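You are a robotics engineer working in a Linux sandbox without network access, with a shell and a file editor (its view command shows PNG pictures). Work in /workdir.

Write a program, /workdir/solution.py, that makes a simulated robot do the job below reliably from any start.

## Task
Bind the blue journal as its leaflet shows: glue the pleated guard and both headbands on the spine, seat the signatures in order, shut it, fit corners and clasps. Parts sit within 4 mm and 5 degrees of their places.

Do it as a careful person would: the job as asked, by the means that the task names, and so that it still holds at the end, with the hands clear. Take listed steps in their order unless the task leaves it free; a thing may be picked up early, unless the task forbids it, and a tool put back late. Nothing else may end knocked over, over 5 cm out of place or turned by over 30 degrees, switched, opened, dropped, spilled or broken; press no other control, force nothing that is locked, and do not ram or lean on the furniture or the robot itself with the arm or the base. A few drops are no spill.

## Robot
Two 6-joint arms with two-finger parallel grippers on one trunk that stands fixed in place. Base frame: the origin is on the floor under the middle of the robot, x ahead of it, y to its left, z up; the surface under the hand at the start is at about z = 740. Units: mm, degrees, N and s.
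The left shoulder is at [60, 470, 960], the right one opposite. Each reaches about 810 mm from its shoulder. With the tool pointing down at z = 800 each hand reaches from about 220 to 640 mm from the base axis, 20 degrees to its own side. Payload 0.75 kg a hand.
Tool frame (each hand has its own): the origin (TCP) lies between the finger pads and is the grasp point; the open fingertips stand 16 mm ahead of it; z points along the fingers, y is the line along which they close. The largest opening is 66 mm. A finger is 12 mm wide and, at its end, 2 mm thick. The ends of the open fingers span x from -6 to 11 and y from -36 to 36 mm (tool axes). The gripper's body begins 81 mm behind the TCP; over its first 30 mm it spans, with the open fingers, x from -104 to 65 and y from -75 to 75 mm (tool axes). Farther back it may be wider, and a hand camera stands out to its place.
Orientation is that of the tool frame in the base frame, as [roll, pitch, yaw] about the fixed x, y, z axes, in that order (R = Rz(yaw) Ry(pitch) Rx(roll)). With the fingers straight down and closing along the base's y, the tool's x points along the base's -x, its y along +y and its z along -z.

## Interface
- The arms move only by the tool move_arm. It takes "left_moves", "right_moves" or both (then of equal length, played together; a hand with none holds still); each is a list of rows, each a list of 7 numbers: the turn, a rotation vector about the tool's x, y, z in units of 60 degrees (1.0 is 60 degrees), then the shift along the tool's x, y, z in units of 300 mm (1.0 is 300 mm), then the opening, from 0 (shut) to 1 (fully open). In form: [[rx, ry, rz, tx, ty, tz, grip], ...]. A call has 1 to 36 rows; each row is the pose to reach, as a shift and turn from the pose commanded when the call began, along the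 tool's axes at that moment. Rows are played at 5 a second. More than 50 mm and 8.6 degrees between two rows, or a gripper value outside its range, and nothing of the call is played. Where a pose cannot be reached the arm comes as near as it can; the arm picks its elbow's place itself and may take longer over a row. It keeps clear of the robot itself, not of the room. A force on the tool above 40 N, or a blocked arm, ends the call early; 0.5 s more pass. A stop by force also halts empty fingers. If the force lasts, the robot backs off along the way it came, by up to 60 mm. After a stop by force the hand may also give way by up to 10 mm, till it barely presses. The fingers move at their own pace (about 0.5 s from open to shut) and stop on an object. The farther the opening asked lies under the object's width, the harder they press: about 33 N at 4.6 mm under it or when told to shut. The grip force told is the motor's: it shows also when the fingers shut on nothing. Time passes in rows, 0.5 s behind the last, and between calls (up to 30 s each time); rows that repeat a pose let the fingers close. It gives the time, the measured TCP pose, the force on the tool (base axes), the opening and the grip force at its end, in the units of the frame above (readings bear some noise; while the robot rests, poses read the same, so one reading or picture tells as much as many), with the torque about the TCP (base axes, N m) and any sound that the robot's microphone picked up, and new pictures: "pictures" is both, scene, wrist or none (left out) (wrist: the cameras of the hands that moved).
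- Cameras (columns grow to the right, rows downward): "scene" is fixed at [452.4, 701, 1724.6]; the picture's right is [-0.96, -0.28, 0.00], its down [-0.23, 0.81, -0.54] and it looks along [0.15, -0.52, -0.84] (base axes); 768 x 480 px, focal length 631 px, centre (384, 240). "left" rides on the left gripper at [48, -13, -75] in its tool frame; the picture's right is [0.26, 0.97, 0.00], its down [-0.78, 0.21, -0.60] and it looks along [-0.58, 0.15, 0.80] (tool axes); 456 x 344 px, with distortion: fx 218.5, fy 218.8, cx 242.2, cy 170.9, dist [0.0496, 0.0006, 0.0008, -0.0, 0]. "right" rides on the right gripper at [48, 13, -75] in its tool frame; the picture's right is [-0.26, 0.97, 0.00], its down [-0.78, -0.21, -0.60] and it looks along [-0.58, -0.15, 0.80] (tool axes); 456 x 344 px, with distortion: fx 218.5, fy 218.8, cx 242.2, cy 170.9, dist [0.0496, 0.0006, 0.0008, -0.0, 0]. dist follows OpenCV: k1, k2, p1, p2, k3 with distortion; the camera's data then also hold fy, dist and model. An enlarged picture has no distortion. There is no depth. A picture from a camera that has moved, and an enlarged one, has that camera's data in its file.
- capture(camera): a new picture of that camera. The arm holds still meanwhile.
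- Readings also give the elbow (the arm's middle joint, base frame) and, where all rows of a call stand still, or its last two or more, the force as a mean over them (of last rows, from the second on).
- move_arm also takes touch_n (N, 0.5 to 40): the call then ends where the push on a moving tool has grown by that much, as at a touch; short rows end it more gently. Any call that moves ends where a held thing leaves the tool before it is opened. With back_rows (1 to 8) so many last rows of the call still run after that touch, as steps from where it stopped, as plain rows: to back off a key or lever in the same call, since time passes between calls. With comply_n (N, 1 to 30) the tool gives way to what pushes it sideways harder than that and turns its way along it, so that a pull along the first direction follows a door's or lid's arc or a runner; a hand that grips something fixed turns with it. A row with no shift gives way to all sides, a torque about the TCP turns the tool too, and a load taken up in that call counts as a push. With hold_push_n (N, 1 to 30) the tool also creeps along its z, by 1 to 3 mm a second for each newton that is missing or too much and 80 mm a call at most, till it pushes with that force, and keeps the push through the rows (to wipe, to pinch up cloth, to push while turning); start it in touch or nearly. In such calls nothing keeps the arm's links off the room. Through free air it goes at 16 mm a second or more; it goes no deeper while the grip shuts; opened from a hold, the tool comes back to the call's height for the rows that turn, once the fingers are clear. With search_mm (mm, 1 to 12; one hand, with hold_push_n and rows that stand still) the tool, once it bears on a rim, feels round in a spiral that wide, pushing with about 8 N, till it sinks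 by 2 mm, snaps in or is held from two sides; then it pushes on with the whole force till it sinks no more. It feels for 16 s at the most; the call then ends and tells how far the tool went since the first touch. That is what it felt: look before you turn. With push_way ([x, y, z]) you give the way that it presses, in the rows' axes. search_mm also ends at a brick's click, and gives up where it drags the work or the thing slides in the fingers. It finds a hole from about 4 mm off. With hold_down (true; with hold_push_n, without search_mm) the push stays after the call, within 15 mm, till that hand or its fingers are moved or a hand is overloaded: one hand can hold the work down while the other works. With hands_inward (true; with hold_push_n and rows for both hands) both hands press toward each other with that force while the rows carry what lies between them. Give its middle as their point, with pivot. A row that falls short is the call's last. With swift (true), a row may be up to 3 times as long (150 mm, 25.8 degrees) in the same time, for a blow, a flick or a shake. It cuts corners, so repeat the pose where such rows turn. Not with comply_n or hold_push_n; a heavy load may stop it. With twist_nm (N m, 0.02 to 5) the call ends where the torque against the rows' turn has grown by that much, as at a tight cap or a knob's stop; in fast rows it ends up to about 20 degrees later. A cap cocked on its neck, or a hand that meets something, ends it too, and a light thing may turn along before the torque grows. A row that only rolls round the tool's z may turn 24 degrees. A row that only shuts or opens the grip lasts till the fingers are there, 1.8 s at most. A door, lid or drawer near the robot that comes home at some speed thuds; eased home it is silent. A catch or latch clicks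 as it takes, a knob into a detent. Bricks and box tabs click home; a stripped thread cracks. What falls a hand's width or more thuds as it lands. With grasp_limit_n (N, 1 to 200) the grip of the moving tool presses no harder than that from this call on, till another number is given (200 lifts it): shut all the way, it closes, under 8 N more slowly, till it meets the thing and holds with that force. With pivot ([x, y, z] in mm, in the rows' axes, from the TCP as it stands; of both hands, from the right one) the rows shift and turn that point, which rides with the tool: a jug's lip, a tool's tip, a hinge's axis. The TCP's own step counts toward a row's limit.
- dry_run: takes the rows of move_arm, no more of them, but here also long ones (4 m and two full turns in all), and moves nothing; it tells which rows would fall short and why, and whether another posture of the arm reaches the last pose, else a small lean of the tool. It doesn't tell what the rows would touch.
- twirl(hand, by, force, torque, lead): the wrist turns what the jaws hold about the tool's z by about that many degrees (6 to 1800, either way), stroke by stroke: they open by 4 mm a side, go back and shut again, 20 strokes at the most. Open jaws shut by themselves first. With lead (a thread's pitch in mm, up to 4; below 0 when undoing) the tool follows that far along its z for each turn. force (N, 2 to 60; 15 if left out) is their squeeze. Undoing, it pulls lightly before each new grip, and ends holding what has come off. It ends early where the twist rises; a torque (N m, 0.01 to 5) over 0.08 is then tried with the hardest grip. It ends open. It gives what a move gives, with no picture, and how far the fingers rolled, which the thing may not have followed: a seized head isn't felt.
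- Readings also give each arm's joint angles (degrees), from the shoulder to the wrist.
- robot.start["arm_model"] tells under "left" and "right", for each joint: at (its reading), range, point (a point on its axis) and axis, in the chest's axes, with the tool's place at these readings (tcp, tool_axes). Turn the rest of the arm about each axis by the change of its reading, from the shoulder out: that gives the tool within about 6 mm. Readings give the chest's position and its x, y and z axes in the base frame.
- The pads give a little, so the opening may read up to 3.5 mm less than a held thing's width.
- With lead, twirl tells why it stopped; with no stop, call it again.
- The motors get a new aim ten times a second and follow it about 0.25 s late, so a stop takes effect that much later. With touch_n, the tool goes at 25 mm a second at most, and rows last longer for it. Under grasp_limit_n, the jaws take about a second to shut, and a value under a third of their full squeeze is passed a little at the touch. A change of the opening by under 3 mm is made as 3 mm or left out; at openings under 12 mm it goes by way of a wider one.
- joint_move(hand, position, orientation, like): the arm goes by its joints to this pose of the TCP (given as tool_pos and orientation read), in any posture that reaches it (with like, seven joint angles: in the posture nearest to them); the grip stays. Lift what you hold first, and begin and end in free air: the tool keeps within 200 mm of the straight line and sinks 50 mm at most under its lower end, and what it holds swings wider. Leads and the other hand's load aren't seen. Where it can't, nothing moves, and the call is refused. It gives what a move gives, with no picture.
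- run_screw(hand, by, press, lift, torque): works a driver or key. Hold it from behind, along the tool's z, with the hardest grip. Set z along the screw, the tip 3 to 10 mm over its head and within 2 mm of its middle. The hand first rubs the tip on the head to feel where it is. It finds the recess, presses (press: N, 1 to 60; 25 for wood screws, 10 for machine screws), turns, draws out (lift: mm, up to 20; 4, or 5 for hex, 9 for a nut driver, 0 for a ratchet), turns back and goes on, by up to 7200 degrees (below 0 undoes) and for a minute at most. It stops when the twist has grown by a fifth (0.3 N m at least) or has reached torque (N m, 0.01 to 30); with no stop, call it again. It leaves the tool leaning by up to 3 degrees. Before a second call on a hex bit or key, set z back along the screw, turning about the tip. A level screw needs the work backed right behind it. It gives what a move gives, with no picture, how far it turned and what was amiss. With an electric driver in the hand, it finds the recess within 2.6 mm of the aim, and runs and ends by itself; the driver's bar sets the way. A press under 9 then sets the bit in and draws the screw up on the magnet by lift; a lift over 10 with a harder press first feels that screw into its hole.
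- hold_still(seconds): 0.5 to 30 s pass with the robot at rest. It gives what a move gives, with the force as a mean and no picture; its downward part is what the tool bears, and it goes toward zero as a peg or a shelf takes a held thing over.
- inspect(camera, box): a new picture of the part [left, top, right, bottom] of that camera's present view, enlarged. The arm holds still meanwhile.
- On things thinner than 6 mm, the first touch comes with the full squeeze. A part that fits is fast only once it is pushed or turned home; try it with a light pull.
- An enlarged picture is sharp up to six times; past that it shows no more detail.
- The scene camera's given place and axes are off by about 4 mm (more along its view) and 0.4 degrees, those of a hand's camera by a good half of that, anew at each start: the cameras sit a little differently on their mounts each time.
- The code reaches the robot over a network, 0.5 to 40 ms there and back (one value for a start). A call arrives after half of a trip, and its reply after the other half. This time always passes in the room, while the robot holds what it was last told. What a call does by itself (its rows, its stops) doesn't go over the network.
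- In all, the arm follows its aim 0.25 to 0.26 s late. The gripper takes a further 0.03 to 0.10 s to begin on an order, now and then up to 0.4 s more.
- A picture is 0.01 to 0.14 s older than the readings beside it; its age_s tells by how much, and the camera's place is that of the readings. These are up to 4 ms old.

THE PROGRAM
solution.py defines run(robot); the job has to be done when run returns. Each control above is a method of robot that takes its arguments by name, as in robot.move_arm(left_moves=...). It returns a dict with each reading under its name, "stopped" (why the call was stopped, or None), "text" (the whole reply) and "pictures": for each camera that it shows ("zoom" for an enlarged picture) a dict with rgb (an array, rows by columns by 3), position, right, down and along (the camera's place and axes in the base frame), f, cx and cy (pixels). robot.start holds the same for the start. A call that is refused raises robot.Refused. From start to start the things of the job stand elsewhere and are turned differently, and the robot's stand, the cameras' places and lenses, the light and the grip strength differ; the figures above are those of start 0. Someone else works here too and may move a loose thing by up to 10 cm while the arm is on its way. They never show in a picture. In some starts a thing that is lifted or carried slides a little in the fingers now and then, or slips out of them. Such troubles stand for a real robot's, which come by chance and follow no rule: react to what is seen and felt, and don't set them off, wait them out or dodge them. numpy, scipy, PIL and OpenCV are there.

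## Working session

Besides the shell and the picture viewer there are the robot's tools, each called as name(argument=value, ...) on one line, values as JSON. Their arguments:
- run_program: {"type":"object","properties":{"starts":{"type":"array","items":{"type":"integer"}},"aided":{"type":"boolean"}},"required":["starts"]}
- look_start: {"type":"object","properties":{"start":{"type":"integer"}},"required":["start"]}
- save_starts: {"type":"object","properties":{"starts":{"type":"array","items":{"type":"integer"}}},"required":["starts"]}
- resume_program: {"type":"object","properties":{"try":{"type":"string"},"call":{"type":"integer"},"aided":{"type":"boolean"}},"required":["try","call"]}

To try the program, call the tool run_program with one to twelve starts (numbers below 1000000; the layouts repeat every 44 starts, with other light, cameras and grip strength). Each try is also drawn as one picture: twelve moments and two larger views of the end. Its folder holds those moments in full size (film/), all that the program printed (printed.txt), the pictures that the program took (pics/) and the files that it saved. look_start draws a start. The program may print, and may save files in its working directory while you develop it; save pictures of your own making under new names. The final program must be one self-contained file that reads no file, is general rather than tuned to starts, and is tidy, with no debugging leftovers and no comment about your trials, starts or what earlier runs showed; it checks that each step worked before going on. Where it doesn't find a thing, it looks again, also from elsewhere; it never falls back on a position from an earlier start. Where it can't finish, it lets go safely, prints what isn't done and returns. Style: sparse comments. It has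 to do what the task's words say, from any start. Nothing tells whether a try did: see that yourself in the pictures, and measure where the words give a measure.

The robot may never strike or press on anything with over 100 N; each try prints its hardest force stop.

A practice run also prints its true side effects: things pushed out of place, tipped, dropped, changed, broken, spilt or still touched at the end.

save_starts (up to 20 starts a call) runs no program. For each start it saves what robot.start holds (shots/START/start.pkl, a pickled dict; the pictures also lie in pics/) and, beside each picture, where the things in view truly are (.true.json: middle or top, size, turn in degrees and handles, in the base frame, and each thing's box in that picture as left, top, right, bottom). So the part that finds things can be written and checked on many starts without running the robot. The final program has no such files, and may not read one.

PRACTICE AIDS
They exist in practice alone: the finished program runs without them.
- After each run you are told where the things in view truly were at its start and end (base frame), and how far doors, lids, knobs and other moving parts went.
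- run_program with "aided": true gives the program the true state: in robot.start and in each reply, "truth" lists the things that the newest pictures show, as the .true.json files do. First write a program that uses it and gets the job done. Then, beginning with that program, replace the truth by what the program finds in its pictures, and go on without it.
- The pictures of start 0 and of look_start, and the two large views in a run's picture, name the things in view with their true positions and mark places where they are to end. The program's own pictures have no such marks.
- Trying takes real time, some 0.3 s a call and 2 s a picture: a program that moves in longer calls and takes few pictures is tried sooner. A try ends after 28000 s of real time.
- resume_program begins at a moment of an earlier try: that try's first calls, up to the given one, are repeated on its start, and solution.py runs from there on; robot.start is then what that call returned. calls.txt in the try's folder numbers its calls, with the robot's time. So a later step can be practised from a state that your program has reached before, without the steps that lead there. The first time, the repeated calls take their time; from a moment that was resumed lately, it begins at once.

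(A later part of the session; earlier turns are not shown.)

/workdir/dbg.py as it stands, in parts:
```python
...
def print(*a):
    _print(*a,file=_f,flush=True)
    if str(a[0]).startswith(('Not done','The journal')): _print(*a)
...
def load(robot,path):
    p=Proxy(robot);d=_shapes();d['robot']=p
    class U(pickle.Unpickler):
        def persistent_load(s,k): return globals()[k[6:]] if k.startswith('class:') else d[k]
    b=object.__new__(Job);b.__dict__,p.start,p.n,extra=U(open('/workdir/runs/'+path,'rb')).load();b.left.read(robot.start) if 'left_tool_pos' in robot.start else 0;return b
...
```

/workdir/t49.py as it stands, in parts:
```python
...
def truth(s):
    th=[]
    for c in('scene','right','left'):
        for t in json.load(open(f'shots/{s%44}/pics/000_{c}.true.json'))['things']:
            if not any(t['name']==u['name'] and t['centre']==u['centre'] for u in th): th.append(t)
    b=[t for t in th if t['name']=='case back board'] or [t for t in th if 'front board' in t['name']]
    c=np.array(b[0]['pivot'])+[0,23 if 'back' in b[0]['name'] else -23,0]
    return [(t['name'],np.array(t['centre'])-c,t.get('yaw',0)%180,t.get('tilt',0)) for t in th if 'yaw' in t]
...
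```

run_program(starts=[1103,1112,1113,1114,1115,1116,1117,1118,1119,1120,1121,1122], aided=true)

```text
start 1103: the program ran to its end; ended at 1525 s after 1285 calls; force stops 0; side effects: none; picture: runs/070_start1103/film.png
truly, at the start (base frame, mm): pleated guard middle [591.0, -164.0, 757.0], turned 102.0 degrees; striped headband middle [525.0, -363.0, 756.0], turned -160.0 degrees; striped headband middle [571.0, -245.0, 756.0], turned -46.0 degrees; red tabbed signature middle [542.0, 289.0, 800.0], turned -90.0 degrees; yellow tabbed signature middle [542.0, 213.0, 800.0], turned -90.0 degrees; green tabbed signature middle [542.0, 365.0, 800.0], turned -90.0 degrees; blue tabbed signature middle [542.0, 251.0, 800.0], turned -90.0 degrees; purple tabbed signature middle [542.0, 327.0, 800.0], turned -90.0 degrees; brass corner middle [491.0, -270.0, 776.0], turned -90.0 degrees; brass corner middle [423.0, -270.0, 776.0], turned 90.0 degrees; brass corner middle [491.0, -330.0, 776.0], turned -90.0 degrees; brass corner middle [423.0, -330.0, 776.0], turned 90.0 degrees; brass clasp middle [457.0, -185.0, 760.0], turned -86.0 degrees; brass clasp middle [407.0, -185.0, 760.0], turned -95.0 degrees; case back board middle [552.0, -64.0, 772.0], turned to -0.0 degrees (shut 90.0, open 0.0); nozzle glue bottle middle [617.0, -320.0, 813.0], turned -90.0 degrees
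truly, at the end (base frame, mm): pleated guard middle [554.0, 13.0, 784.0], turned -89.0 degrees; striped headband middle [473.0, 12.0, 782.0], turned 91.0 degrees; red tabbed signature middle [553.0, 27.0, 830.0], turned -89.0 degrees; yellow tabbed signature middle [553.0, 20.0, 830.0], turned -89.0 degrees; green tabbed signature middle [555.0, 10.0, 830.0], turned -89.0 degrees; blue tabbed signature middle [553.0, 4.0, 830.0], turned -89.0 degrees; purple tabbed signature middle [553.0, -2.0, 830.0], turned -89.0 degrees; brass corner middle [478.0, 37.0, 874.0], turned 91.0 degrees; brass corner middle [629.0, 39.0, 874.0], turned -89.0 degrees; brass corner middle [629.0, -9.0, 874.0], turned -89.0 degrees; brass corner middle [478.0, -12.0, 874.0], turned 91.0 degrees; brass clasp middle [584.0, 14.0, 879.0], turned 91.0 degrees; brass clasp middle [522.0, 13.0, 879.0], turned 91.0 degrees; nozzle glue bottle middle [620.0, -321.0, 813.0], turned -90.0 degrees; case front board middle [553.0, 39.0, 830.0], turned to 90.1 degrees (shut 90.0, open 0.0)
truly, parts that move: case back board turns from 90 (shut) to 0 (open) degrees: -0 at the start, -0 to 90.8 on the way, 90.5 at the end; case front board turns from 90 (shut) to 0 (open) degrees: -0 at the start, -0 to 90.4 on the way, 90.1 at the end
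The journal is bound.

start 1112: the program ran to its end; ended at 1543 s after 1298 calls; force stops 0; side effects: none; picture: runs/070_start1112/film.png
truly, at the start (base frame, mm): pleated guard middle [477.0, -120.0, 757.0], turned -88.0 degrees; striped headband middle [488.0, -192.0, 756.0], turned -76.0 degrees; red tabbed signature middle [442.0, 339.0, 800.0], turned -90.0 degrees; yellow tabbed signature middle [442.0, 263.0, 800.0], turned -90.0 degrees; green tabbed signature middle [442.0, 415.0, 800.0], turned -90.0 degrees; blue tabbed signature middle [442.0, 301.0, 800.0], turned -90.0 degrees; purple tabbed signature middle [442.0, 377.0, 800.0], turned -90.0 degrees; brass corner middle [391.0, -220.0, 776.0], turned -90.0 degrees; brass corner middle [323.0, -220.0, 776.0], turned 90.0 degrees; brass corner middle [391.0, -280.0, 776.0], turned -90.0 degrees; brass corner middle [323.0, -280.0, 776.0], turned 90.0 degrees; brass clasp middle [357.0, -135.0, 760.0], turned -86.0 degrees; brass clasp middle [307.0, -135.0, 760.0], turned -95.0 degrees; case back board middle [452.0, -14.0, 772.0], turned to -0.0 degrees (shut 90.0, open 0.0); blue journal case middle [452.0, 65.0, 772.0], turned -90.0 degrees; nozzle glue bottle middle [517.0, -270.0, 813.0], turned -90.0 degrees
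truly, at the end (base frame, mm): pleated guard middle [455.0, 67.0, 783.0], turned -90.0 degrees; striped headband middle [373.0, 67.0, 782.0], turned -90.0 degrees; red tabbed signature middle [455.0, 81.0, 829.0], turned -90.0 degrees; yellow tabbed signature middle [454.0, 74.0, 829.0], turned -90.0 degrees; green tabbed signature middle [454.0, 66.0, 829.0], turned -90.0 degrees; blue tabbed signature middle [454.0, 59.0, 829.0], turned -90.0 degrees; purple tabbed signature middle [454.0, 52.0, 829.0], turned -90.0 degrees; brass corner middle [380.0, 93.0, 874.0], turned 90.0 degrees; brass corner middle [531.0, 92.0, 874.0], turned -90.0 degrees; brass corner middle [378.0, 43.0, 874.0], turned 90.0 degrees; brass corner middle [530.0, 43.0, 874.0], turned -90.0 degrees; brass clasp middle [487.0, 69.0, 879.0], turned 90.0 degrees; brass clasp middle [423.0, 68.0, 879.0], turned 90.0 degrees; nozzle glue bottle middle [519.0, -269.0, 813.0], turned -90.0 degrees; case front board middle [455.0, 92.0, 830.0], turned to 89.9 degrees (shut 90.0, open 0.0); case back board middle [455.0, 43.0, 830.0], turned to 90.7 degrees (shut 90.0, open 0.0)
truly, parts that move: case back board turns from 90 (shut) to 0 (open) degrees: -0 at the start, -0 to 91 on the way, 90.7 at the end; case front board turns from 90 (shut) to 0 (open) degrees: -0 at the start, -0 to 91 on the way, 89.9 at the end
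The journal is bound.

start 1113: the program ran to its end; ended at 1425 s after 1188 calls; force stops 0; side effects: none; picture: runs/070_start1113/film.png
truly, at the start (base frame, mm): pleated guard middle [477.0, -70.0, 757.0], turned -88.0 degrees; striped headband middle [440.0, -205.0, 756.0], turned -107.0 degrees; striped headband middle [369.0, -134.0, 756.0], turned -173.0 degrees; red tabbed signature middle [442.0, 389.0, 800.0], turned -90.0 degrees; yellow tabbed signature middle [442.0, 313.0, 800.0], turned -90.0 degrees; green tabbed signature middle [442.0, 465.0, 800.0], turned -90.0 degrees; blue tabbed signature middle [442.0, 351.0, 800.0], turned -90.0 degrees; purple tabbed signature middle [442.0, 427.0, 800.0], turned -90.0 degrees; brass corner middle [392.0, -170.0, 776.0], turned -90.0 degrees; brass corner middle [323.0, -170.0, 776.0], turned 90.0 degrees; brass corner middle [392.0, -230.0, 776.0], turned -90.0 degrees; brass corner middle [323.0, -230.0, 776.0], turned 90.0 degrees; brass clasp middle [357.0, -85.0, 760.0], turned -86.0 degrees; brass clasp middle [307.0, -85.0, 760.0], turned -95.0 degrees; case front board middle [452.0, 194.0, 772.0], turned to -0.0 degrees (shut 90.0, open 0.0); blue journal case middle [452.0, 115.0, 772.0], turned -90.0 degrees
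truly, at the end (base frame, mm): striped headband middle [373.0, 113.0, 782.0], turned -89.0 degrees; red tabbed signature middle [453.0, 129.0, 829.0], turned -89.0 degrees; yellow tabbed signature middle [453.0, 121.0, 829.0], turned -89.0 degrees; green tabbed signature middle [453.0, 114.0, 829.0], turned -89.0 degrees; blue tabbed signature middle [454.0, 105.0, 829.0], turned -89.0 degrees; purple tabbed signature middle [454.0, 99.0, 829.0], turned -89.0 degrees; brass corner middle [376.0, 138.0, 874.0], turned 92.0 degrees; brass corner middle [526.0, 141.0, 874.0], turned -89.0 degrees; brass corner middle [528.0, 92.0, 874.0], turned -88.0 degrees; brass corner middle [377.0, 90.0, 874.0], turned 91.0 degrees; brass clasp middle [421.0, 115.0, 879.0], turned 91.0 degrees; brass clasp middle [484.0, 116.0, 879.0], turned 91.0 degrees; case front board middle [452.0, 140.0, 830.0], turned to 89.9 degrees (shut 90.0, open 0.0); case back board middle [453.0, 90.0, 830.0], turned to 90.5 degrees (shut 90.0, open 0.0); black collar middle [545.0, -465.0, 746.0], turned -90.0 degrees; nozzle glue bottle middle [517.0, -220.0, 813.0], turned -90.0 degrees
truly, parts that move: case front board turns from 90 (shut) to 0 (open) degrees: -0 at the start, -0 to 90 on the way, 89.9 at the end; case back board turns from 90 (shut) to 0 (open) degrees: -0 at the start, -0 to 91.6 on the way, 90.5 at the end
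The journal is bound.

start 1114: the program ran to its end; ended at 1443 s after 1243 calls; force stops 0; side effects: none; picture: runs/070_start1114/film.png
truly, at the start (base frame, mm): pleated guard middle [477.0, -70.0, 757.0], turned -88.0 degrees; striped headband middle [332.0, -253.0, 756.0], turned -174.0 degrees; striped headband middle [419.0, -295.0, 744.0], turned -33.0 degrees; red tabbed signature middle [442.0, 389.0, 800.0], turned -90.0 degrees; yellow tabbed signature middle [442.0, 313.0, 800.0], turned -90.0 degrees; green tabbed signature middle [442.0, 465.0, 800.0], turned -90.0 degrees; blue tabbed signature middle [442.0, 351.0, 800.0], turned -90.0 degrees; purple tabbed signature middle [442.0, 427.0, 800.0], turned -90.0 degrees; brass corner middle [391.0, -170.0, 776.0], turned -90.0 degrees; brass corner middle [323.0, -170.0, 776.0], turned 90.0 degrees; brass corner middle [391.0, -230.0, 776.0], turned -90.0 degrees; brass corner middle [323.0, -230.0, 776.0], turned 90.0 degrees; brass clasp middle [357.0, -85.0, 760.0], turned -86.0 degrees; brass clasp middle [307.0, -85.0, 760.0], turned -95.0 degrees; case back board middle [452.0, 36.0, 772.0], turned to -0.0 degrees (shut 90.0, open 0.0); case front board middle [452.0, 194.0, 772.0], turned to -0.0 degrees (shut 90.0, open 0.0)
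truly, at the end (base frame, mm): pleated guard middle [453.0, 115.0, 783.0], turned -89.0 degrees; striped headband middle [372.0, 113.0, 782.0], turned 91.0 degrees; red tabbed signature middle [453.0, 131.0, 829.0], turned -89.0 degrees; yellow tabbed signature middle [453.0, 122.0, 829.0], turned -89.0 degrees; green tabbed signature middle [453.0, 115.0, 829.0], turned -89.0 degrees; blue tabbed signature middle [454.0, 108.0, 829.0], turned -89.0 degrees; purple tabbed signature middle [453.0, 100.0, 829.0], turned -89.0 degrees; brass corner middle [377.0, 140.0, 874.0], turned 91.0 degrees; brass corner middle [528.0, 142.0, 874.0], turned -89.0 degrees; brass corner middle [530.0, 91.0, 874.0], turned -89.0 degrees; brass corner middle [377.0, 90.0, 874.0], turned 91.0 degrees; brass clasp middle [485.0, 117.0, 879.0], turned 91.0 degrees; brass clasp middle [421.0, 116.0, 879.0], turned 91.0 degrees; case front board middle [453.0, 141.0, 830.0], turned to 89.4 degrees (shut 90.0, open 0.0); case back board middle [454.0, 90.0, 830.0], turned to 90.5 degrees (shut 90.0, open 0.0); blue journal case middle [453.0, 115.0, 772.0], turned -89.0 degrees
truly, parts that move: case back board turns from 90 (shut) to 0 (open) degrees: -0 at the start, -0 to 90.6 on the way, 90.5 at the end; case front board turns from 90 (shut) to 0 (open) degrees: -0 at the start, -0 to 90.1 on the way, 89.4 at the end
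The journal is bound.

start 1115: the program ran to its end; ended at 1656 s after 1383 calls; force stops 0; side effects: none; picture: runs/070_start1115/film.png
truly, at the start (base frame, mm): pleated guard middle [613.0, -60.0, 757.0], turned 87.0 degrees; striped headband middle [580.0, -156.0, 756.0], turned -108.0 degrees; striped headband middle [543.0, -271.0, 756.0], turned -112.0 degrees; red tabbed signature middle [492.0, 389.0, 800.0], turned -90.0 degrees; yellow tabbed signature middle [492.0, 313.0, 800.0], turned -90.0 degrees; green tabbed signature middle [492.0, 465.0, 800.0], turned -90.0 degrees; blue tabbed signature middle [492.0, 351.0, 800.0], turned -90.0 degrees; purple tabbed signature middle [492.0, 427.0, 800.0], turned -90.0 degrees; brass corner middle [442.0, -170.0, 776.0], turned -90.0 degrees; brass corner middle [373.0, -170.0, 776.0], turned 90.0 degrees; brass corner middle [442.0, -230.0, 776.0], turned -90.0 degrees; brass corner middle [373.0, -230.0, 776.0], turned 90.0 degrees; brass clasp middle [407.0, -85.0, 760.0], turned -86.0 degrees; brass clasp middle [458.0, -96.0, 760.0], turned 118.0 degrees; case back board middle [502.0, 36.0, 772.0], turned to -0.0 degrees (shut 90.0, open 0.0); blue journal case middle [502.0, 115.0, 772.0], turned -90.0 degrees
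truly, at the end (base frame, mm): pleated guard middle [502.0, 113.0, 783.0], turned 92.0 degrees; striped headband middle [420.0, 110.0, 782.0], turned 92.0 degrees; red tabbed signature middle [501.0, 130.0, 829.0], turned -88.0 degrees; yellow tabbed signature middle [501.0, 121.0, 829.0], turned -88.0 degrees; green tabbed signature middle [501.0, 113.0, 829.0], turned -88.0 degrees; blue tabbed signature middle [502.0, 106.0, 829.0], turned -88.0 degrees; purple tabbed signature middle [502.0, 99.0, 829.0], turned -88.0 degrees; brass corner middle [425.0, 136.0, 874.0], turned 93.0 degrees; brass corner middle [575.0, 143.0, 874.0], turned -87.0 degrees; brass corner middle [427.0, 86.0, 874.0], turned 92.0 degrees; brass corner middle [577.0, 93.0, 874.0], turned -88.0 degrees; brass clasp middle [470.0, 114.0, 879.0], turned 92.0 degrees; brass clasp middle [533.0, 117.0, 879.0], turned -87.0 degrees; case front board middle [501.0, 139.0, 830.0], turned to 89.6 degrees (shut 90.0, open 0.0); case back board middle [503.0, 89.0, 830.0], turned to 90.7 degrees (shut 90.0, open 0.0); blue journal case middle [502.0, 114.0, 772.0], turned -88.0 degrees
truly, parts that move: case back board turns from 90 (shut) to 0 (open) degrees: -0 at the start, -0 to 91.5 on the way, 90.7 at the end; case front board turns from 90 (shut) to 0 (open) degrees: -0 at the start, -0 to 90.1 on the way, 89.6 at the end
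The journal is bound.

start 1116: the program ran to its end; ended at 1666 s after 1428 calls; force stops 0; side effects: none; picture: runs/070_start1116/film.png
truly, at the start (base frame, mm): pleated guard middle [577.0, -70.0, 757.0], turned -88.0 degrees; striped headband middle [687.0, -156.0, 752.0], turned -19.0 degrees; striped headband middle [688.0, -204.0, 752.0], turned -31.0 degrees; red tabbed signature middle [542.0, 389.0, 800.0], turned -90.0 degrees; yellow tabbed signature middle [542.0, 313.0, 800.0], turned -90.0 degrees; green tabbed signature middle [542.0, 465.0, 800.0], turned -90.0 degrees; blue tabbed signature middle [542.0, 351.0, 800.0], turned -90.0 degrees; purple tabbed signature middle [542.0, 427.0, 800.0], turned -90.0 degrees; brass corner middle [492.0, -170.0, 776.0], turned -90.0 degrees; brass corner middle [423.0, -170.0, 776.0], turned 90.0 degrees; brass corner middle [492.0, -230.0, 776.0], turned -90.0 degrees; brass corner middle [423.0, -230.0, 776.0], turned 90.0 degrees; brass clasp middle [457.0, -85.0, 760.0], turned -86.0 degrees; brass clasp middle [407.0, -85.0, 760.0], turned -95.0 degrees; case front board middle [552.0, 194.0, 772.0], turned to -0.0 degrees (shut 90.0, open 0.0); blue journal case middle [552.0, 115.0, 772.0], turned -90.0 degrees
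truly, at the end (base frame, mm): pleated guard middle [554.0, 117.0, 783.0], turned -90.0 degrees; striped headband middle [473.0, 118.0, 782.0], turned 90.0 degrees; red tabbed signature middle [554.0, 133.0, 829.0], turned -90.0 degrees; yellow tabbed signature middle [553.0, 126.0, 829.0], turned -90.0 degrees; green tabbed signature middle [553.0, 119.0, 829.0], turned -90.0 degrees; blue tabbed signature middle [553.0, 110.0, 829.0], turned -90.0 degrees; purple tabbed signature middle [554.0, 101.0, 829.0], turned -90.0 degrees; brass corner middle [478.0, 143.0, 874.0], turned 90.0 degrees; brass corner middle [629.0, 142.0, 874.0], turned -90.0 degrees; brass corner middle [478.0, 93.0, 874.0], turned 90.0 degrees; brass corner middle [629.0, 93.0, 874.0], turned -90.0 degrees; brass clasp middle [586.0, 118.0, 879.0], turned 90.0 degrees; brass clasp middle [522.0, 118.0, 879.0], turned 90.0 degrees; nozzle glue bottle middle [620.0, -218.0, 813.0], turned -90.0 degrees; case front board middle [554.0, 143.0, 830.0], turned to 89.9 degrees (shut 90.0, open 0.0); case back board middle [553.0, 93.0, 830.0], turned to 89.8 degrees (shut 90.0, open 0.0)
truly, parts that move: case front board turns from 90 (shut) to 0 (open) degrees: -0 at the start, -0 to 90.5 on the way, 89.9 at the end; case back board turns from 90 (shut) to 0 (open) degrees: -0 at the start, -0 to 90.1 on the way, 89.8 at the end
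The journal is bound.

start 1117: the program ran to its end; ended at 1598 s after 1357 calls; force stops 0; side effects: none; picture: runs/070_start1117/film.png
truly, at the start (base frame, mm): pleated guard middle [362.0, -33.0, 757.0], turned 166.0 degrees; striped headband middle [344.0, -301.0, 756.0], turned -160.0 degrees; striped headband middle [627.0, -236.0, 755.0], turned 180.0 degrees; red tabbed signature middle [492.0, 289.0, 800.0], turned -90.0 degrees; yellow tabbed signature middle [492.0, 213.0, 800.0], turned -90.0 degrees; green tabbed signature middle [492.0, 365.0, 800.0], turned -90.0 degrees; blue tabbed signature middle [492.0, 251.0, 800.0], turned -90.0 degrees; purple tabbed signature middle [492.0, 327.0, 800.0], turned -90.0 degrees; brass corner middle [442.0, -270.0, 776.0], turned -90.0 degrees; brass corner middle [373.0, -270.0, 776.0], turned 90.0 degrees; brass corner middle [442.0, -330.0, 776.0], turned -90.0 degrees; brass corner middle [373.0, -330.0, 776.0], turned 90.0 degrees; brass clasp middle [530.0, -178.0, 760.0], turned 165.0 degrees; brass clasp middle [357.0, -185.0, 760.0], turned -95.0 degrees; case front board middle [502.0, 94.0, 772.0], turned to -0.0 degrees (shut 90.0, open 0.0); blue journal case middle [502.0, 15.0, 772.0], turned -90.0 degrees
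truly, at the end (base frame, mm): pleated guard middle [502.0, 14.0, 783.0], turned -89.0 degrees; striped headband middle [421.0, 15.0, 782.0], turned 91.0 degrees; red tabbed signature middle [501.0, 31.0, 829.0], turned -89.0 degrees; yellow tabbed signature middle [501.0, 22.0, 829.0], turned -89.0 degrees; green tabbed signature middle [501.0, 14.0, 829.0], turned -89.0 degrees; blue tabbed signature middle [501.0, 7.0, 829.0], turned -89.0 degrees; purple tabbed signature middle [502.0, 0.0, 829.0], turned -89.0 degrees; brass corner middle [576.0, 41.0, 874.0], turned -89.0 degrees; brass corner middle [426.0, 38.0, 874.0], turned 92.0 degrees; brass corner middle [427.0, -11.0, 874.0], turned 91.0 degrees; brass corner middle [578.0, -7.0, 874.0], turned -89.0 degrees; brass clasp middle [469.0, 15.0, 879.0], turned -89.0 degrees; brass clasp middle [534.0, 16.0, 879.0], turned 92.0 degrees; nozzle glue bottle middle [566.0, -320.0, 813.0], turned -81.0 degrees; case front board middle [500.0, 40.0, 830.0], turned to 90.2 degrees (shut 90.0, open 0.0); case back board middle [502.0, -9.0, 830.0], turned to 90.1 degrees (shut 90.0, open 0.0)
truly, parts that move: case front board turns from 90 (shut) to 0 (open) degrees: -0 at the start, -0 to 90.5 on the way, 90.2 at the end; case back board turns from 90 (shut) to 0 (open) degrees: -0 at the start, -0 to 90.6 on the way, 90.1 at the end
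The journal is bound.

start 1118: the program ran to its end; ended at 1692 s after 1418 calls; force stops 0; side effects: none; picture: runs/070_start1118/film.png
truly, at the start (base frame, mm): pleated guard middle [577.0, -70.0, 757.0], turned -88.0 degrees; striped headband middle [690.0, -163.0, 752.0], turned 176.0 degrees; striped headband middle [591.0, -291.0, 744.0], turned 152.0 degrees; red tabbed signature middle [542.0, 389.0, 800.0], turned -90.0 degrees; yellow tabbed signature middle [542.0, 313.0, 800.0], turned -90.0 degrees; green tabbed signature middle [542.0, 465.0, 800.0], turned -90.0 degrees; blue tabbed signature middle [542.0, 351.0, 800.0], turned -90.0 degrees; purple tabbed signature middle [542.0, 427.0, 800.0], turned -90.0 degrees; brass corner middle [491.0, -170.0, 776.0], turned -90.0 degrees; brass corner middle [423.0, -170.0, 776.0], turned 90.0 degrees; brass corner middle [491.0, -230.0, 776.0], turned -90.0 degrees; brass corner middle [423.0, -230.0, 776.0], turned 90.0 degrees; brass clasp middle [457.0, -85.0, 760.0], turned -86.0 degrees; brass clasp middle [407.0, -85.0, 760.0], turned -95.0 degrees; case back board middle [552.0, 36.0, 772.0], turned to -0.0 degrees (shut 90.0, open 0.0); nozzle glue bottle middle [617.0, -220.0, 813.0], turned -90.0 degrees
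truly, at the end (base frame, mm): striped headband middle [473.0, 118.0, 782.0], turned 90.0 degrees; yellow tabbed signature middle [553.0, 126.0, 829.0], turned -90.0 degrees; green tabbed signature middle [553.0, 116.0, 829.0], turned -90.0 degrees; blue tabbed signature middle [552.0, 109.0, 829.0], turned -90.0 degrees; purple tabbed signature middle [553.0, 102.0, 829.0], turned -90.0 degrees; brass corner middle [477.0, 140.0, 874.0], turned 90.0 degrees; brass corner middle [626.0, 142.0, 874.0], turned -89.0 degrees; brass corner middle [627.0, 93.0, 874.0], turned -89.0 degrees; brass corner middle [476.0, 91.0, 874.0], turned 90.0 degrees; brass clasp middle [583.0, 117.0, 879.0], turned 90.0 degrees; brass clasp middle [519.0, 118.0, 879.0], turned 91.0 degrees; nozzle glue bottle middle [619.0, -218.0, 813.0], turned -90.0 degrees; case front board middle [552.0, 141.0, 830.0], turned to 90.1 degrees (shut 90.0, open 0.0); case back board middle [552.0, 92.0, 830.0], turned to 90.5 degrees (shut 90.0, open 0.0); blue journal case middle [552.0, 116.0, 772.0], turned -90.0 degrees; binding board middle [533.0, 116.0, 767.0], turned -90.0 degrees
truly, parts that move: case back board turns from 90 (shut) to 0 (open) degrees: -0 at the start, -0 to 91.5 on the way, 90.5 at the end; case front board turns from 90 (shut) to 0 (open) degrees: -0 at the start, -0 to 90.9 on the way, 90.1 at the end
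The journal is bound.

start 1119: the program ran to its end; ended at 1488 s after 1250 calls; force stops 0; side effects: none; picture: runs/070_start1119/film.png
truly, at the start (base frame, mm): pleated guard middle [477.0, -70.0, 757.0], turned -88.0 degrees; striped headband middle [453.0, -289.0, 744.0], turned -166.0 degrees; striped headband middle [506.0, -148.0, 756.0], turned 163.0 degrees; red tabbed signature middle [442.0, 389.0, 800.0], turned -90.0 degrees; yellow tabbed signature middle [442.0, 313.0, 800.0], turned -90.0 degrees; green tabbed signature middle [442.0, 465.0, 800.0], turned -90.0 degrees; blue tabbed signature middle [442.0, 351.0, 800.0], turned -90.0 degrees; purple tabbed signature middle [442.0, 427.0, 800.0], turned -90.0 degrees; brass corner middle [391.0, -170.0, 776.0], turned -90.0 degrees; brass corner middle [323.0, -170.0, 776.0], turned 90.0 degrees; brass corner middle [391.0, -230.0, 776.0], turned -90.0 degrees; brass corner middle [323.0, -230.0, 776.0], turned 90.0 degrees; brass clasp middle [357.0, -85.0, 760.0], turned -86.0 degrees; brass clasp middle [307.0, -85.0, 760.0], turned -95.0 degrees; case back board middle [452.0, 36.0, 772.0], turned to -0.0 degrees (shut 90.0, open 0.0); blue journal case middle [452.0, 115.0, 772.0], turned -90.0 degrees
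truly, at the end (base frame, mm): pleated guard middle [453.0, 114.0, 783.0], turned -89.0 degrees; striped headband middle [373.0, 111.0, 782.0], turned -89.0 degrees; yellow tabbed signature middle [453.0, 122.0, 829.0], turned -89.0 degrees; green tabbed signature middle [453.0, 116.0, 829.0], turned -89.0 degrees; blue tabbed signature middle [452.0, 107.0, 829.0], turned -89.0 degrees; purple tabbed signature middle [454.0, 99.0, 829.0], turned -89.0 degrees; brass corner middle [378.0, 136.0, 874.0], turned 91.0 degrees; brass corner middle [527.0, 140.0, 874.0], turned -88.0 degrees; brass corner middle [379.0, 88.0, 874.0], turned 92.0 degrees; brass corner middle [528.0, 91.0, 874.0], turned -89.0 degrees; brass clasp middle [484.0, 114.0, 879.0], turned 92.0 degrees; brass clasp middle [421.0, 113.0, 879.0], turned 91.0 degrees; nozzle glue bottle middle [519.0, -223.0, 813.0], turned -90.0 degrees; case front board middle [452.0, 139.0, 830.0], turned to 90.8 degrees (shut 90.0, open 0.0); case back board middle [454.0, 89.0, 830.0], turned to 89.9 degrees (shut 90.0, open 0.0); blue journal case middle [453.0, 114.0, 772.0], turned -89.0 degrees
truly, parts that move: case back board turns from 90 (shut) to 0 (open) degrees: -0 at the start, -0 to 90.1 on the way, 89.9 at the end; case front board turns from 90 (shut) to 0 (open) degrees: -0 at the start, -0 to 90.9 on the way, 90.8 at the end
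The journal is bound.

start 1120: the program ran to its end; ended at 1532 s after 1253 calls; force stops 0; side effects: none; picture: runs/070_start1120/film.png
truly, at the start (base frame, mm): pleated guard middle [527.0, -20.0, 757.0], turned -88.0 degrees; striped headband middle [493.0, -85.0, 756.0], turned -171.0 degrees; striped headband middle [642.0, -153.0, 744.0], turned 64.0 degrees; red tabbed signature middle [492.0, 439.0, 800.0], turned -90.0 degrees; yellow tabbed signature middle [492.0, 363.0, 800.0], turned -90.0 degrees; green tabbed signature middle [492.0, 515.0, 800.0], turned -90.0 degrees; blue tabbed signature middle [492.0, 401.0, 800.0], turned -90.0 degrees; purple tabbed signature middle [492.0, 477.0, 800.0], turned -90.0 degrees; brass corner middle [442.0, -120.0, 776.0], turned -90.0 degrees; brass corner middle [373.0, -120.0, 776.0], turned 90.0 degrees; brass corner middle [442.0, -180.0, 776.0], turned -90.0 degrees; brass corner middle [373.0, -180.0, 776.0], turned 90.0 degrees; brass clasp middle [407.0, -35.0, 760.0], turned -86.0 degrees; brass clasp middle [357.0, -35.0, 760.0], turned -95.0 degrees; case front board middle [502.0, 244.0, 772.0], turned to -0.0 degrees (shut 90.0, open 0.0); blue journal case middle [502.0, 165.0, 772.0], turned -90.0 degrees
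truly, at the end (base frame, mm): striped headband middle [425.0, 161.0, 782.0], turned -89.0 degrees; red tabbed signature middle [506.0, 177.0, 829.0], turned -89.0 degrees; yellow tabbed signature middle [506.0, 170.0, 829.0], turned -89.0 degrees; green tabbed signature middle [506.0, 163.0, 829.0], turned -89.0 degrees; blue tabbed signature middle [506.0, 156.0, 829.0], turned -89.0 degrees; purple tabbed signature middle [507.0, 149.0, 829.0], turned -89.0 degrees; brass corner middle [580.0, 189.0, 874.0], turned -89.0 degrees; brass corner middle [430.0, 186.0, 874.0], turned 91.0 degrees; brass corner middle [431.0, 137.0, 874.0], turned 91.0 degrees; brass corner middle [582.0, 140.0, 874.0], turned -88.0 degrees; brass clasp middle [538.0, 164.0, 879.0], turned 92.0 degrees; brass clasp middle [473.0, 163.0, 879.0], turned 91.0 degrees; case front board middle [505.0, 188.0, 830.0], turned to 90.0 degrees (shut 90.0, open 0.0); case back board middle [506.0, 138.0, 830.0], turned to 90.4 degrees (shut 90.0, open 0.0); blue journal case middle [506.0, 163.0, 772.0], turned -89.0 degrees; binding board middle [484.0, 164.0, 767.0], turned -90.0 degrees
truly, parts that move: case front board turns from 90 (shut) to 0 (open) degrees: -0 at the start, -0 to 90.2 on the way, 90 at the end; case back board turns from 90 (shut) to 0 (open) degrees: -0 at the start, -0.2 to 90.7 on the way, 90.4 at the end
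The journal is bound.

start 1121: the program ran to its end; ended at 1451 s after 1249 calls; force stops 0; side effects: none; picture: runs/070_start1121/film.png
truly, at the start (base frame, mm): pleated guard middle [477.0, -70.0, 757.0], turned -88.0 degrees; striped headband middle [277.0, -216.0, 752.0], turned 163.0 degrees; striped headband middle [389.0, -257.0, 756.0], turned -4.0 degrees; red tabbed signature middle [442.0, 389.0, 800.0], turned -90.0 degrees; yellow tabbed signature middle [442.0, 313.0, 800.0], turned -90.0 degrees; green tabbed signature middle [442.0, 465.0, 800.0], turned -90.0 degrees; blue tabbed signature middle [442.0, 351.0, 800.0], turned -90.0 degrees; purple tabbed signature middle [442.0, 427.0, 800.0], turned -90.0 degrees; brass corner middle [392.0, -170.0, 776.0], turned -90.0 degrees; brass corner middle [323.0, -170.0, 776.0], turned 90.0 degrees; brass corner middle [392.0, -230.0, 776.0], turned -90.0 degrees; brass corner middle [323.0, -230.0, 776.0], turned 90.0 degrees; brass clasp middle [357.0, -85.0, 760.0], turned -86.0 degrees; brass clasp middle [307.0, -85.0, 760.0], turned -95.0 degrees; nozzle glue bottle middle [517.0, -220.0, 813.0], turned -90.0 degrees; case back board middle [452.0, 36.0, 772.0], turned to -0.0 degrees (shut 90.0, open 0.0)
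truly, at the end (base frame, mm): pleated guard middle [454.0, 115.0, 783.0], turned -89.0 degrees; striped headband middle [373.0, 114.0, 782.0], turned 90.0 degrees; red tabbed signature middle [453.0, 131.0, 829.0], turned -89.0 degrees; yellow tabbed signature middle [453.0, 123.0, 829.0], turned -89.0 degrees; green tabbed signature middle [453.0, 116.0, 829.0], turned -89.0 degrees; blue tabbed signature middle [453.0, 107.0, 829.0], turned -89.0 degrees; purple tabbed signature middle [454.0, 100.0, 829.0], turned -89.0 degrees; brass corner middle [377.0, 139.0, 874.0], turned 91.0 degrees; brass corner middle [528.0, 141.0, 874.0], turned -89.0 degrees; brass corner middle [527.0, 92.0, 874.0], turned -90.0 degrees; brass corner middle [377.0, 90.0, 874.0], turned 91.0 degrees; brass clasp middle [484.0, 116.0, 879.0], turned 90.0 degrees; brass clasp middle [421.0, 115.0, 879.0], turned 90.0 degrees; nozzle glue bottle middle [519.0, -222.0, 813.0], turned -90.0 degrees; case front board middle [453.0, 140.0, 830.0], turned to 89.8 degrees (shut 90.0, open 0.0); case back board middle [453.0, 90.0, 830.0], turned to 90.7 degrees (shut 90.0, open 0.0)
truly, parts that move: case back board turns from 90 (shut) to 0 (open) degrees: -0 at the start, -0 to 91.1 on the way, 90.7 at the end; case front board turns from 90 (shut) to 0 (open) degrees: -0 at the start, -0 to 90.6 on the way, 89.8 at the end
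The journal is bound.

start 1122: the program ran to its end; ended at 1464 s after 1251 calls; force stops 0; side effects: none; picture: runs/070_start1122/film.png
truly, at the start (base frame, mm): pleated guard middle [477.0, -20.0, 757.0], turned -88.0 degrees; striped headband middle [472.0, -90.0, 756.0], turned -84.0 degrees; striped headband middle [441.0, -201.0, 756.0], turned -176.0 degrees; red tabbed signature middle [442.0, 439.0, 800.0], turned -90.0 degrees; yellow tabbed signature middle [442.0, 363.0, 800.0], turned -90.0 degrees; green tabbed signature middle [442.0, 515.0, 800.0], turned -90.0 degrees; blue tabbed signature middle [442.0, 401.0, 800.0], turned -90.0 degrees; purple tabbed signature middle [442.0, 477.0, 800.0], turned -90.0 degrees; brass corner middle [391.0, -120.0, 776.0], turned -90.0 degrees; brass corner middle [323.0, -120.0, 776.0], turned 90.0 degrees; brass corner middle [391.0, -180.0, 776.0], turned -90.0 degrees; brass corner middle [323.0, -180.0, 776.0], turned 90.0 degrees; brass clasp middle [357.0, -35.0, 760.0], turned -86.0 degrees; brass clasp middle [307.0, -35.0, 760.0], turned -95.0 degrees; case back board middle [452.0, 86.0, 772.0], turned to -0.0 degrees (shut 90.0, open 0.0); nozzle glue bottle middle [517.0, -170.0, 813.0], turned -90.0 degrees
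truly, at the end (base frame, mm): pleated guard middle [455.0, 165.0, 783.0], turned -90.0 degrees; striped headband middle [375.0, 164.0, 782.0], turned 90.0 degrees; red tabbed signature middle [454.0, 181.0, 829.0], turned -90.0 degrees; yellow tabbed signature middle [454.0, 174.0, 829.0], turned -90.0 degrees; green tabbed signature middle [454.0, 165.0, 829.0], turned -90.0 degrees; blue tabbed signature middle [454.0, 158.0, 829.0], turned -90.0 degrees; purple tabbed signature middle [454.0, 148.0, 829.0], turned -90.0 degrees; brass corner middle [379.0, 189.0, 874.0], turned 91.0 degrees; brass corner middle [530.0, 191.0, 874.0], turned -89.0 degrees; brass corner middle [531.0, 141.0, 874.0], turned -89.0 degrees; brass corner middle [379.0, 140.0, 874.0], turned 91.0 degrees; brass clasp middle [486.0, 165.0, 879.0], turned 91.0 degrees; brass clasp middle [422.0, 166.0, 879.0], turned 91.0 degrees; case front board middle [454.0, 190.0, 830.0], turned to 90.4 degrees (shut 90.0, open 0.0); case back board middle [455.0, 141.0, 830.0], turned to 89.8 degrees (shut 90.0, open 0.0); nozzle glue bottle middle [519.0, -173.0, 813.0], turned -90.0 degrees
truly, parts that move: case back board turns from 90 (shut) to 0 (open) degrees: -0 at the start, -0 to 90.5 on the way, 89.8 at the end; case front board turns from 90 (shut) to 0 (open) degrees: -0 at the start, -0 to 90.4 on the way, 90.4 at the end
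The journal is bound.
```

```bash
cd /workdir; python3 t70.py 070; for s in 1103 $(seq 1112 1122); do echo "# $s: blocked $(./lg $s 'seat miss' | grep -vc 'aside=-0.60')" $(./lg $s 'Trouble|GONE|>> ' 90 | sed 's/ est=.*//' | tr '\n' ';'); done
```

```text
070_start1103 G .6,-1.0 z10 B(out) 1.9,-0.5 0.7,-0.5 cov 90.1 | S -.2,-1.4 -.3,-1.2 1.5,-4.0T3 -.6,-2.8T2 -.7,-1.6 | C -1.4,-.6 .6,-.4 | K max 1.7 n4 z[100, 105]
070_start1112 G .0,.0 z9 B(out) 2.3,-0.1 cov 89.9 90.7 | S -.0,-.4 -1.0,-.2 -1.0,-1.0 -1.0,-.8 -1.0,-.6 | C -.0,2.1 -.0,.9 | K max 2.5 n4 z[100, 105]
070_start1113 G 1.5,-1.0 z9 B(out) -0.2,-0.5 2.8,-0.5 cov 89.9 90.5 | S .8,-.4 .6,-1.2 .5,-1.0 1.3,-2.8T3 1.2,-1.6T2 | C .5,.6 -.5,.4 | K max 1.6 n4 z[100, 105]
070_start1114 G -.3,.0 z9 B(out) 1.6,-1.2 2.0,0.2 cov 89.4 90.5 | S -.2,1.6T2 -.3,-.2 -.3,.0 .6,.2 -.5,-.6 | C -.3,1.7 -.3,1.3 | K max 2.2 n4 z[100, 105]
070_start1115 G -.0,-1.0 z9 B(out) 1.4,-0.5 2.4,-0.4 cov 89.6 90.7 | S -.3,1.6T3 -.7,-.2 -1.0,-1.0 -.3,-.8 -.6,-.6 | C .0,1.4 -.9,1.7 | K max 1.8 n4 z[100, 105]
070_start1116 G .5,-1.0 z9 B(out) 0.8,-0.5 0.8,0.5 cov 89.9 89.8 | S .4,.6T2 -.6,.8T2 -.5,1.0T2 -.4,-.8 .6,-2.6T3 | C .5,.2 .5,-.2 | K max 1.5 n4 z[100, 105]
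070_start1117 G .5,-1.0 z9 B(out) 0.8,1.7 -0.2,-0.7 cov 90.2 90.1 | S -.2,1.6T3 -.3,-.2 -.5,-1.0 -.7,-.8 .2,-.6 | C -.5,.7 .5,.3 | K max 1.6 n4 z[100, 105]
070_start1118 G 1.0,-.0 z9 B(out) 1.3,0.1 -0.7,2.9 cov 90.1 90.5 | S 1.1,2.8T3 1.0,-.0 -.1,.2 .8,.4 | C -1.0,.6 -1.0,2.4 | K max 1.8 n4 z[100, 105]
070_start1119 G .0,.0 z9 B(out) 0.3,-1.3 1.3,-0.8 cov 90.8 89.9 | S -.7,1.6T3 .2,.8T2 .0,2.0T2 -1.2,.2 .7,-.6 | C -1.0,-.7 -.0,-.3 | K max 0.7 n4 z[100, 105]
070_start1120 G 1.3,-.0 z9 B(out) 1.0,-0.4 2.6,-0.6 cov 90.0 90.4 | S .6,-.4 .5,-.2 .3,-.0 .2,.2 1.1,.4 | C .3,.4 -.7,.7 | K max 1.4 n4 z[100, 105]
070_start1121 G 1.0,1.0 z9 B(out) 0.3,0.9 2.3,-1.0 cov 89.8 90.7 | S .2,2.6T3 .1,1.8T2 .0,2.0T2 -.1,.2 .8,.4 | C -1.0,1.6 .0,1.4 | K max 2.1 n4 z[100, 105]
070_start1122 G .5,-1.0 z9 B(out) 1.8,0.2 -0.2,-1.2 cov 90.4 89.8 | S -.4,.6T3 -.4,.8T3 -.5,-1.0 -.6,-.8 -.7,-3.6T3 | C -.5,-1.3 -.5,.3 | K max 2.3 n4 z[100, 105]
# 1103: blocked 0
# 1112: blocked 1 >> 667 move_arm stopped in row 6 (left hand): the held thing left the tool;Trouble: the green signature slipped from the fingers;
# 1113: blocked 0
# 1114: blocked 0
# 1115: blocked 2 GONE share=0.14 n=91.50 what=clasp;Trouble: the yellow signature does not sit right;
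# 1116: blocked 0
# 1117: blocked 0 >> 667 move_arm stopped in row 6 (left hand): the held thing left the tool;Trouble: the yellow signature slipped from the fingers;
# 1118: blocked 0
# 1119: blocked 0
# 1120: blocked 0
# 1121: blocked 0 GONE share=0.17 n=172.50 what=clasp;
# 1122: blocked 0
```

```bash
cd /workdir && for d in runs/069_start* runs/070_start*; do echo -n "${d#runs/} "; grep -E 'letgo.*what=guard|fitted.*what=guard|  opened' $d/log.txt | grep -B1 -A2 'letgo.*guard' | tail -3 | sed -E 's/what=guard//; s/age=[0-9.]+//; s/share=[0-9.]+//; s/-0\.0/0/g; s/0\.0/0/g; s/letgo (miss=\[[^]]*\]).*/\1/; s/est=\[[^]]*\]//; s/true=\[[^]]*\]//' | tr '\n' ' ' | tr -s ' '; echo; done; cat t70.py | head -40
```

```text
069_start1100  miss=[-0.3 -0.3 4.2 0 0 -0.2] opened [0 0 0.1 0 0 0] fitted mm=0.27 degrees=0.29 [0 -0.1] y90T0 
069_start1101  miss=[0.6 0.3 5.8 0 -0.1 0] opened [0.2 0.7 0.1 0.2 0 0] fitted mm=1.30 degrees=0.18 [0.1 -0.1] y-90T0 
069_start1102  miss=[0 0.1 5.3 -0.2 -0.1 0] opened [1.1 1.2 0.2 0.4 -0.3 -0.1] fitted mm=0.19 degrees=0.23 [0.1 -0.2] y90T0 
069_start1103  miss=[-0.4 -0.3 3.5 -0.2 0 -0.1] opened [0.1 0 0.3 0 0 0] fitted mm=0.95 degrees=0.12 [0.1 -0.1] y-91T0 
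069_start1104  miss=[-0.2 -0.2 5.6 0.1 0 -0.3] opened [0.7 0.2 0.4 0 -0.3 0] fitted mm=0.34 degrees=0.23 [0.1 -0.1] y-90T0 
069_start1105  miss=[-0.4 -0.1 5.4 -0.1 0 0.3] opened [0 -0.2 0 0 0 0] fitted mm=0.59 degrees=0.30 [0.1 -0.2] y-90T0 
069_start1106  miss=[0.3 -0.3 5.8 0 0 0.1] opened [0.4 0.5 0 0.1 -0.1 0] fitted mm=0.31 degrees=0.24 [0 -0.3] y-90T0 
069_start1107  miss=[-0.8 -0.4 4.6 0 0 -0.1] opened [0.3 0.5 0.2 0.1 -0.1 0] fitted mm=0.46 degrees=0.16 [0 -0.2] y90T0 
069_start1108  miss=[0.5 -0.7 3.8 -0.2 0.1 -0.1] opened [0.2 0 0.1 0 -0.1 0] fitted mm=0.92 degrees=0.39 [0.2 -0.3] y-90T0 
069_start1109  miss=[0 -0.9 5.0 -0.2 0.2 0] opened [-0.2 0.3 0.2 0.1 0.1 0] fitted mm=1.02 degrees=0.37 [0.2 -0.3] y-90T0 
069_start1110  miss=[0 -0.1 5.7 0 0 -0.2] opened [0 0 0.2 0 0 0] fitted mm=0.22 degrees=0.21 [0.1 -0.2] y-90T0 
069_start1111  miss=[-0.1 -0.2 4.3 -0.3 0 -0.4] opened [0 0.1 0.2 0 0 0] fitted mm=0.28 degrees=0.44 [0.2 -0.4] y-90T0 
070_start1103  miss=[0.3 0.3 5.3 0.3 0 0] opened [-0.8 -0.1 -1.5 0.1 0.1 0.2] fitted mm=0.49 degrees=0.29 [0.2 -0.2] y-90T0 
070_start1112  miss=[-0.3 0.1 4.1 -0.2 -0.1 -0.2] opened [-0.1 -0.4 0.1 -0.1 0 0] fitted mm=0.29 degrees=0.25 [0 -0.2] y-90T0 
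070_start1113  miss=[0.9 0 6.8 0.2 0 -0.1] opened [0.2 0.8 0.2 0.2 0 0] fitted mm=0.33 degrees=0.42 [0.2 -0.4] y-90T0 
070_start1114  miss=[-0.1 0.3 5.3 0.1 -0.1 0.1] opened [-0.5 0.2 0.1 0 0.2 -0.1] fitted mm=0.44 degrees=0.39 [0.3 -0.2] y-89T0 
070_start1115  miss=[-0.5 0.1 4.1 -0.2 0.2 0.1] opened [-0.1 0.3 0.2 0.1 0.1 0] fitted mm=0.52 degrees=0.35 [0.3 -0.1] y89T0 
070_start1116  miss=[0.2 -0.5 4.1 -0.2 0 -0.1] opened [1.3 1.6 0.3 0.5 -0.4 0] fitted mm=0.51 degrees=0.23 [0.2 -0.1] y-90T0 
070_start1117  miss=[-0.2 -0.5 4.1 -0.2 -0.1 0] opened [0 0.1 0.1 0 0 0] fitted mm=0.62 degrees=0.19 [0.1 -0.2] y-90T0 
070_start1118  miss=[0.6 -0.3 6.0 -0.1 -0.3 -0.2] opened [-0.4 0.3 0.2 0.1 0.1 -0.1] fitted mm=0.24 degrees=0.25 [0.1 -0.2] y-90T0 
070_start1119  miss=[-0.7 -0.4 4.8 -0.2 -0.1 -0.1] opened [0 0.2 0.2 0 0 0] fitted mm=0.50 degrees=0.28 [0 -0.2] y-90T0 
070_start1120  miss=[-0.2 0.3 5.2 0.3 0.2 -0.2] opened [0.4 0.1 -0.8 0.1 -0.2 0.1] fitted mm=0.58 degrees=0.39 [0.3 -0.2] y-90T0 
070_start1121  miss=[-0.2 -0.1 5.3 -0.2 -0.2 -0.2] opened [0.2 0 0.2 0 -0.1 0] fitted mm=0.45 degrees=0.36 [0.2 -0.2] y-90T0 
070_start1122  miss=[-0.2 0 4.9 -0.1 -0.1 0] opened [-0.2 -0.3 -0.1 -0.1 0 0] fitted mm=0.55 degrees=0.20 [0.1 -0.1] y-91T0 
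import pickle,glob,sys,numpy as np
for d in sorted(sum((glob.glob(f'runs/{a}_start*') for a in sys.argv[1:]),[])):
    try: T=pickle.load(open(d+'/truth.pkl','rb'))
    except Exception: continue
    cov=[t for t in T if 'pivot' in t and 'case' in t['name']];g=[t for t in T if 'guard' in t['name']]
    if not cov: continue
    sg=lambda t:1 if 'front' in t['name'] else -1
    a=np.mean([np.arctan2(t['axis'][1]*sg(t),t['axis'][0]*sg(t)) for t in cov])
    K=np.array([t['centre'] for t in T if 'corner' in t['name']])
    if len(K)==4 and K[:,2].min()>850: m=K.mean(0);far=K[:,0]>m[0];v=K[far].mean(0)-K[~far].mean(0);a=(a+np.arctan2(v[1],v[0]))/2
    R=np.array([[np.cos(a),np.sin(a),0],[-np.sin(a),np.cos(a),0],[0,0,1]])
    o=np.mean([np.array(t['pivot'])-23*sg(t)*R[1] for t in cov]+[np.array(t['centre'])+[0,0,2] for t in T if t['name']=='blue journal case'],0)
    rel=lambda t:R@(np.array(t['centre'])-o)
    f=lambda t,n=(0,0):('%.1f,%.1f'%tuple((rel(t)[:2]-n)*1)).replace('0.','.')+(f"T{t['tilt']}" if t['tilt'] else '')
    S={'red':14.4,'yel':7.2,'gre':0,'blu':-7.2,'pur':-14.4}
    print(d[5:],'G',*[f(t)+' z%.0f'%rel(t)[2] for t in g],'B(out)',*['%.1f,%.1f'%(abs(rel(t)[0])-79.7,rel(t)[1])+(f"T{t['tilt']}" if t['tilt'] else '') for t in T if 'headband' in t['name']],'cov',*[t['now'] for t in cov],
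      '| S',*[f(t,(0,S[t['name'][:3]])) for t in T if 'signature' in t['name']],
      '| C',*[f(t,(32*np.sign(rel(t)[0]),0)) for t in T if 'clasp' in t['name']],'| K max %.1f n%d z%s'%(max(np.hypot(*(np.abs(rel(t)[:2])-[74.5,24.3])) for t in T if 'corner' in t['name']),len(K),sorted({round(rel(t)[2]) for t in T if 'corner' in t['name'] or 'clasp' in t['name']})))
```

```bash
cd /workdir && for d in runs/069_start* runs/070_start*; do echo -n "${d#runs/} seated: "; grep -E '  seated' $d/log.txt | sed -E 's/.* d=\[[^ ]+ ([^ ]+) [^ ]+ ([^ ]+) .*(T[0-9]+)$/\1\/\2\3/' | tr '\n' ' '; echo " | end:" $(python3 - <<EOF
import pickle
T=pickle.load(open('$d/truth.pkl','rb'));o=['red','yel','gre','blu','pur']
print(*[next((f"T{t['tilt']}" for t in T if t['name'].startswith(c) and 'signature' in t['name']),'-') for c in o])
EOF
) "drags" $(grep -c '  drag' $d/log.txt); done
```

```text
069_start1100 seated: -2.0/-3.6T3 -4.5/-2.4T0 -0.1/2.6T3 -1.8/-0.9T0 -0.0/1.7T2  | end: T0 T0 T1 T3 T0 drags 2
069_start1101 seated: 0.0/3.0T3 -1.3/-0.5T0 -2.0/-1.1T0 -0.8/0.1T0 -0.4/-0.2T0  | end: T3 T3 T3 T3 T0 drags 2
069_start1102 seated: 0.1/0.3T0 -3.1/-1.9T0 -0.2/1.6T2 -2.7/-1.9T0 -0.8/-1.1T0  | end: T0 T0 T0 T0 T0 drags 2
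069_start1103 seated: 0.0/-0.0T0 0.2/1.9T2 0.1/0.2T0 0.1/0.2T0 -0.5/0.1T0  | end: T0 T1 T0 T2 T3 drags 12
069_start1104 seated: 0.1/1.9T2 -1.9/-2.4T2 -1.1/-3.2T3 -2.2/-1.6T0 -0.4/-0.0T0  | end: T3 T3 T3 T3 T0 drags 4
069_start1105 seated: -0.4/0.1T0 0.2/0.2T3 -2.6/-1.7T3 0.2/-0.1T0 2.0/0.2T0  | end: T3 T3 T0 T0 T0 drags 2
069_start1106 seated: 0.2/2.1T2 -0.0/0.1T0 -1.0/-0.5T0 -2.0/-0.8T0 -0.3/0.4T0  | end: T0 T1 T3 T3 T0 drags 2
069_start1107 seated: 0.7/0.5T0 0.1/-0.2T3 -1.7/-1.0T0 -0.6/-3.4T3 -2.1/-1.6T0  | end: T3 T3 T3 T3 T0 drags 2
069_start1108 seated: 0.1/2.3T2 -0.0/0.1T0 0.1/2.9T3 -2.2/-1.1T0 -0.8/-1.4T0  | end: T0 T0 T1 T3 T3 drags 2
069_start1109 seated: 0.2/2.9T3 -0.8/2.7T3 -0.3/-0.4T0 0.2/1.9T2 1.0/2.5T3  | end: T3 T0 T0 T0 T0 drags 2
069_start1110 seated: -0.1/-1.7T2 -0.8/-0.3T0 -0.4/2.5T3 -3.1/-1.5T0 2.5/1.7T0  | end: T3 T3 T0 T0 T0 drags 2
069_start1111 seated: -0.5/-0.2T0 -0.2/-0.2T0 -0.4/-0.2T0 -0.2/-0.6T0 -1.1/-1.1T0  | end: T3 T0 T0 T0 T3 drags 4
070_start1103 seated: -0.4/-1.9T2 -0.0/0.1T0 0.0/1.3T2 0.9/2.9T3 -0.3/0.0T0  | end: T0 T0 T3 T2 T0 drags 4
070_start1112 seated: 0.4/2.6T2 0.6/3.3T3 1.2/-1.1T2 -2.6/-1.4T0 3.0/1.3T0  | end: T0 T0 T0 T0 T0 drags 2
070_start1113 seated: 0.1/0.3T0 -0.0/0.3T0 0.2/0.0T0 -0.1/0.2T0 1.2/2.7T3  | end: T0 T0 T0 T3 T2 drags 2
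070_start1114 seated: 0.2/-1.2T2 0.1/0.1T0 -0.3/-0.1T0 0.0/0.1T0 -0.3/-0.6T0  | end: T2 T0 T0 T0 T0 drags 2
070_start1115 seated: 0.4/2.8T3 -2.7/1.1T3 -1.3/-2.3T2 -1.3/-1.0T0 -0.7/-1.0T0 -1.5/1.5T2  | end: T3 T0 T0 T0 T0 drags 2
070_start1116 seated: -0.2/-0.2T0 -0.1/1.3T2 -0.5/-0.2T0 -1.1/-0.7T0 -1.3/-0.4T0  | end: T2 T2 T2 T0 T3 drags 4
070_start1117 seated: -0.7/-0.1T0 -0.3/2.6T3 -2.9/-1.5T0 -1.3/-1.3T0 -3.1/-2.2T0  | end: T3 T0 T0 T0 T0 drags 2
070_start1118 seated: 0.5/-0.9T2 -0.0/0.2T0 -1.0/-3.1T3 -1.6/-1.5T0 -0.6/2.9T3  | end: - T3 T0 T0 T0 drags 4
070_start1119 seated: -0.2/0.2T0 -4.0/-2.3T0 0.2/3.1T3 0.3/3.4T3 -1.0/-0.4T0  | end: T3 T2 T2 T0 T0 drags 2
070_start1120 seated: 0.7/-1.0T2 0.1/0.3T0 -0.4/0.2T0 -1.6/-1.2T0 0.1/-0.3T0  | end: T0 T0 T0 T0 T0 drags 2
070_start1121 seated: 0.6/-2.0T3 -2.4/-1.5T0 2.6/1.1T0 -0.9/-0.6T0 -2.3/-1.4T0  | end: T3 T2 T2 T0 T0 drags 2
070_start1122 seated: -0.2/2.8T3 -0.8/-0.4T0 0.3/0.3T0 -1.5/-1.2T0 -0.5/2.6T3  | end: T3 T3 T0 T0 T3 drags 2
```

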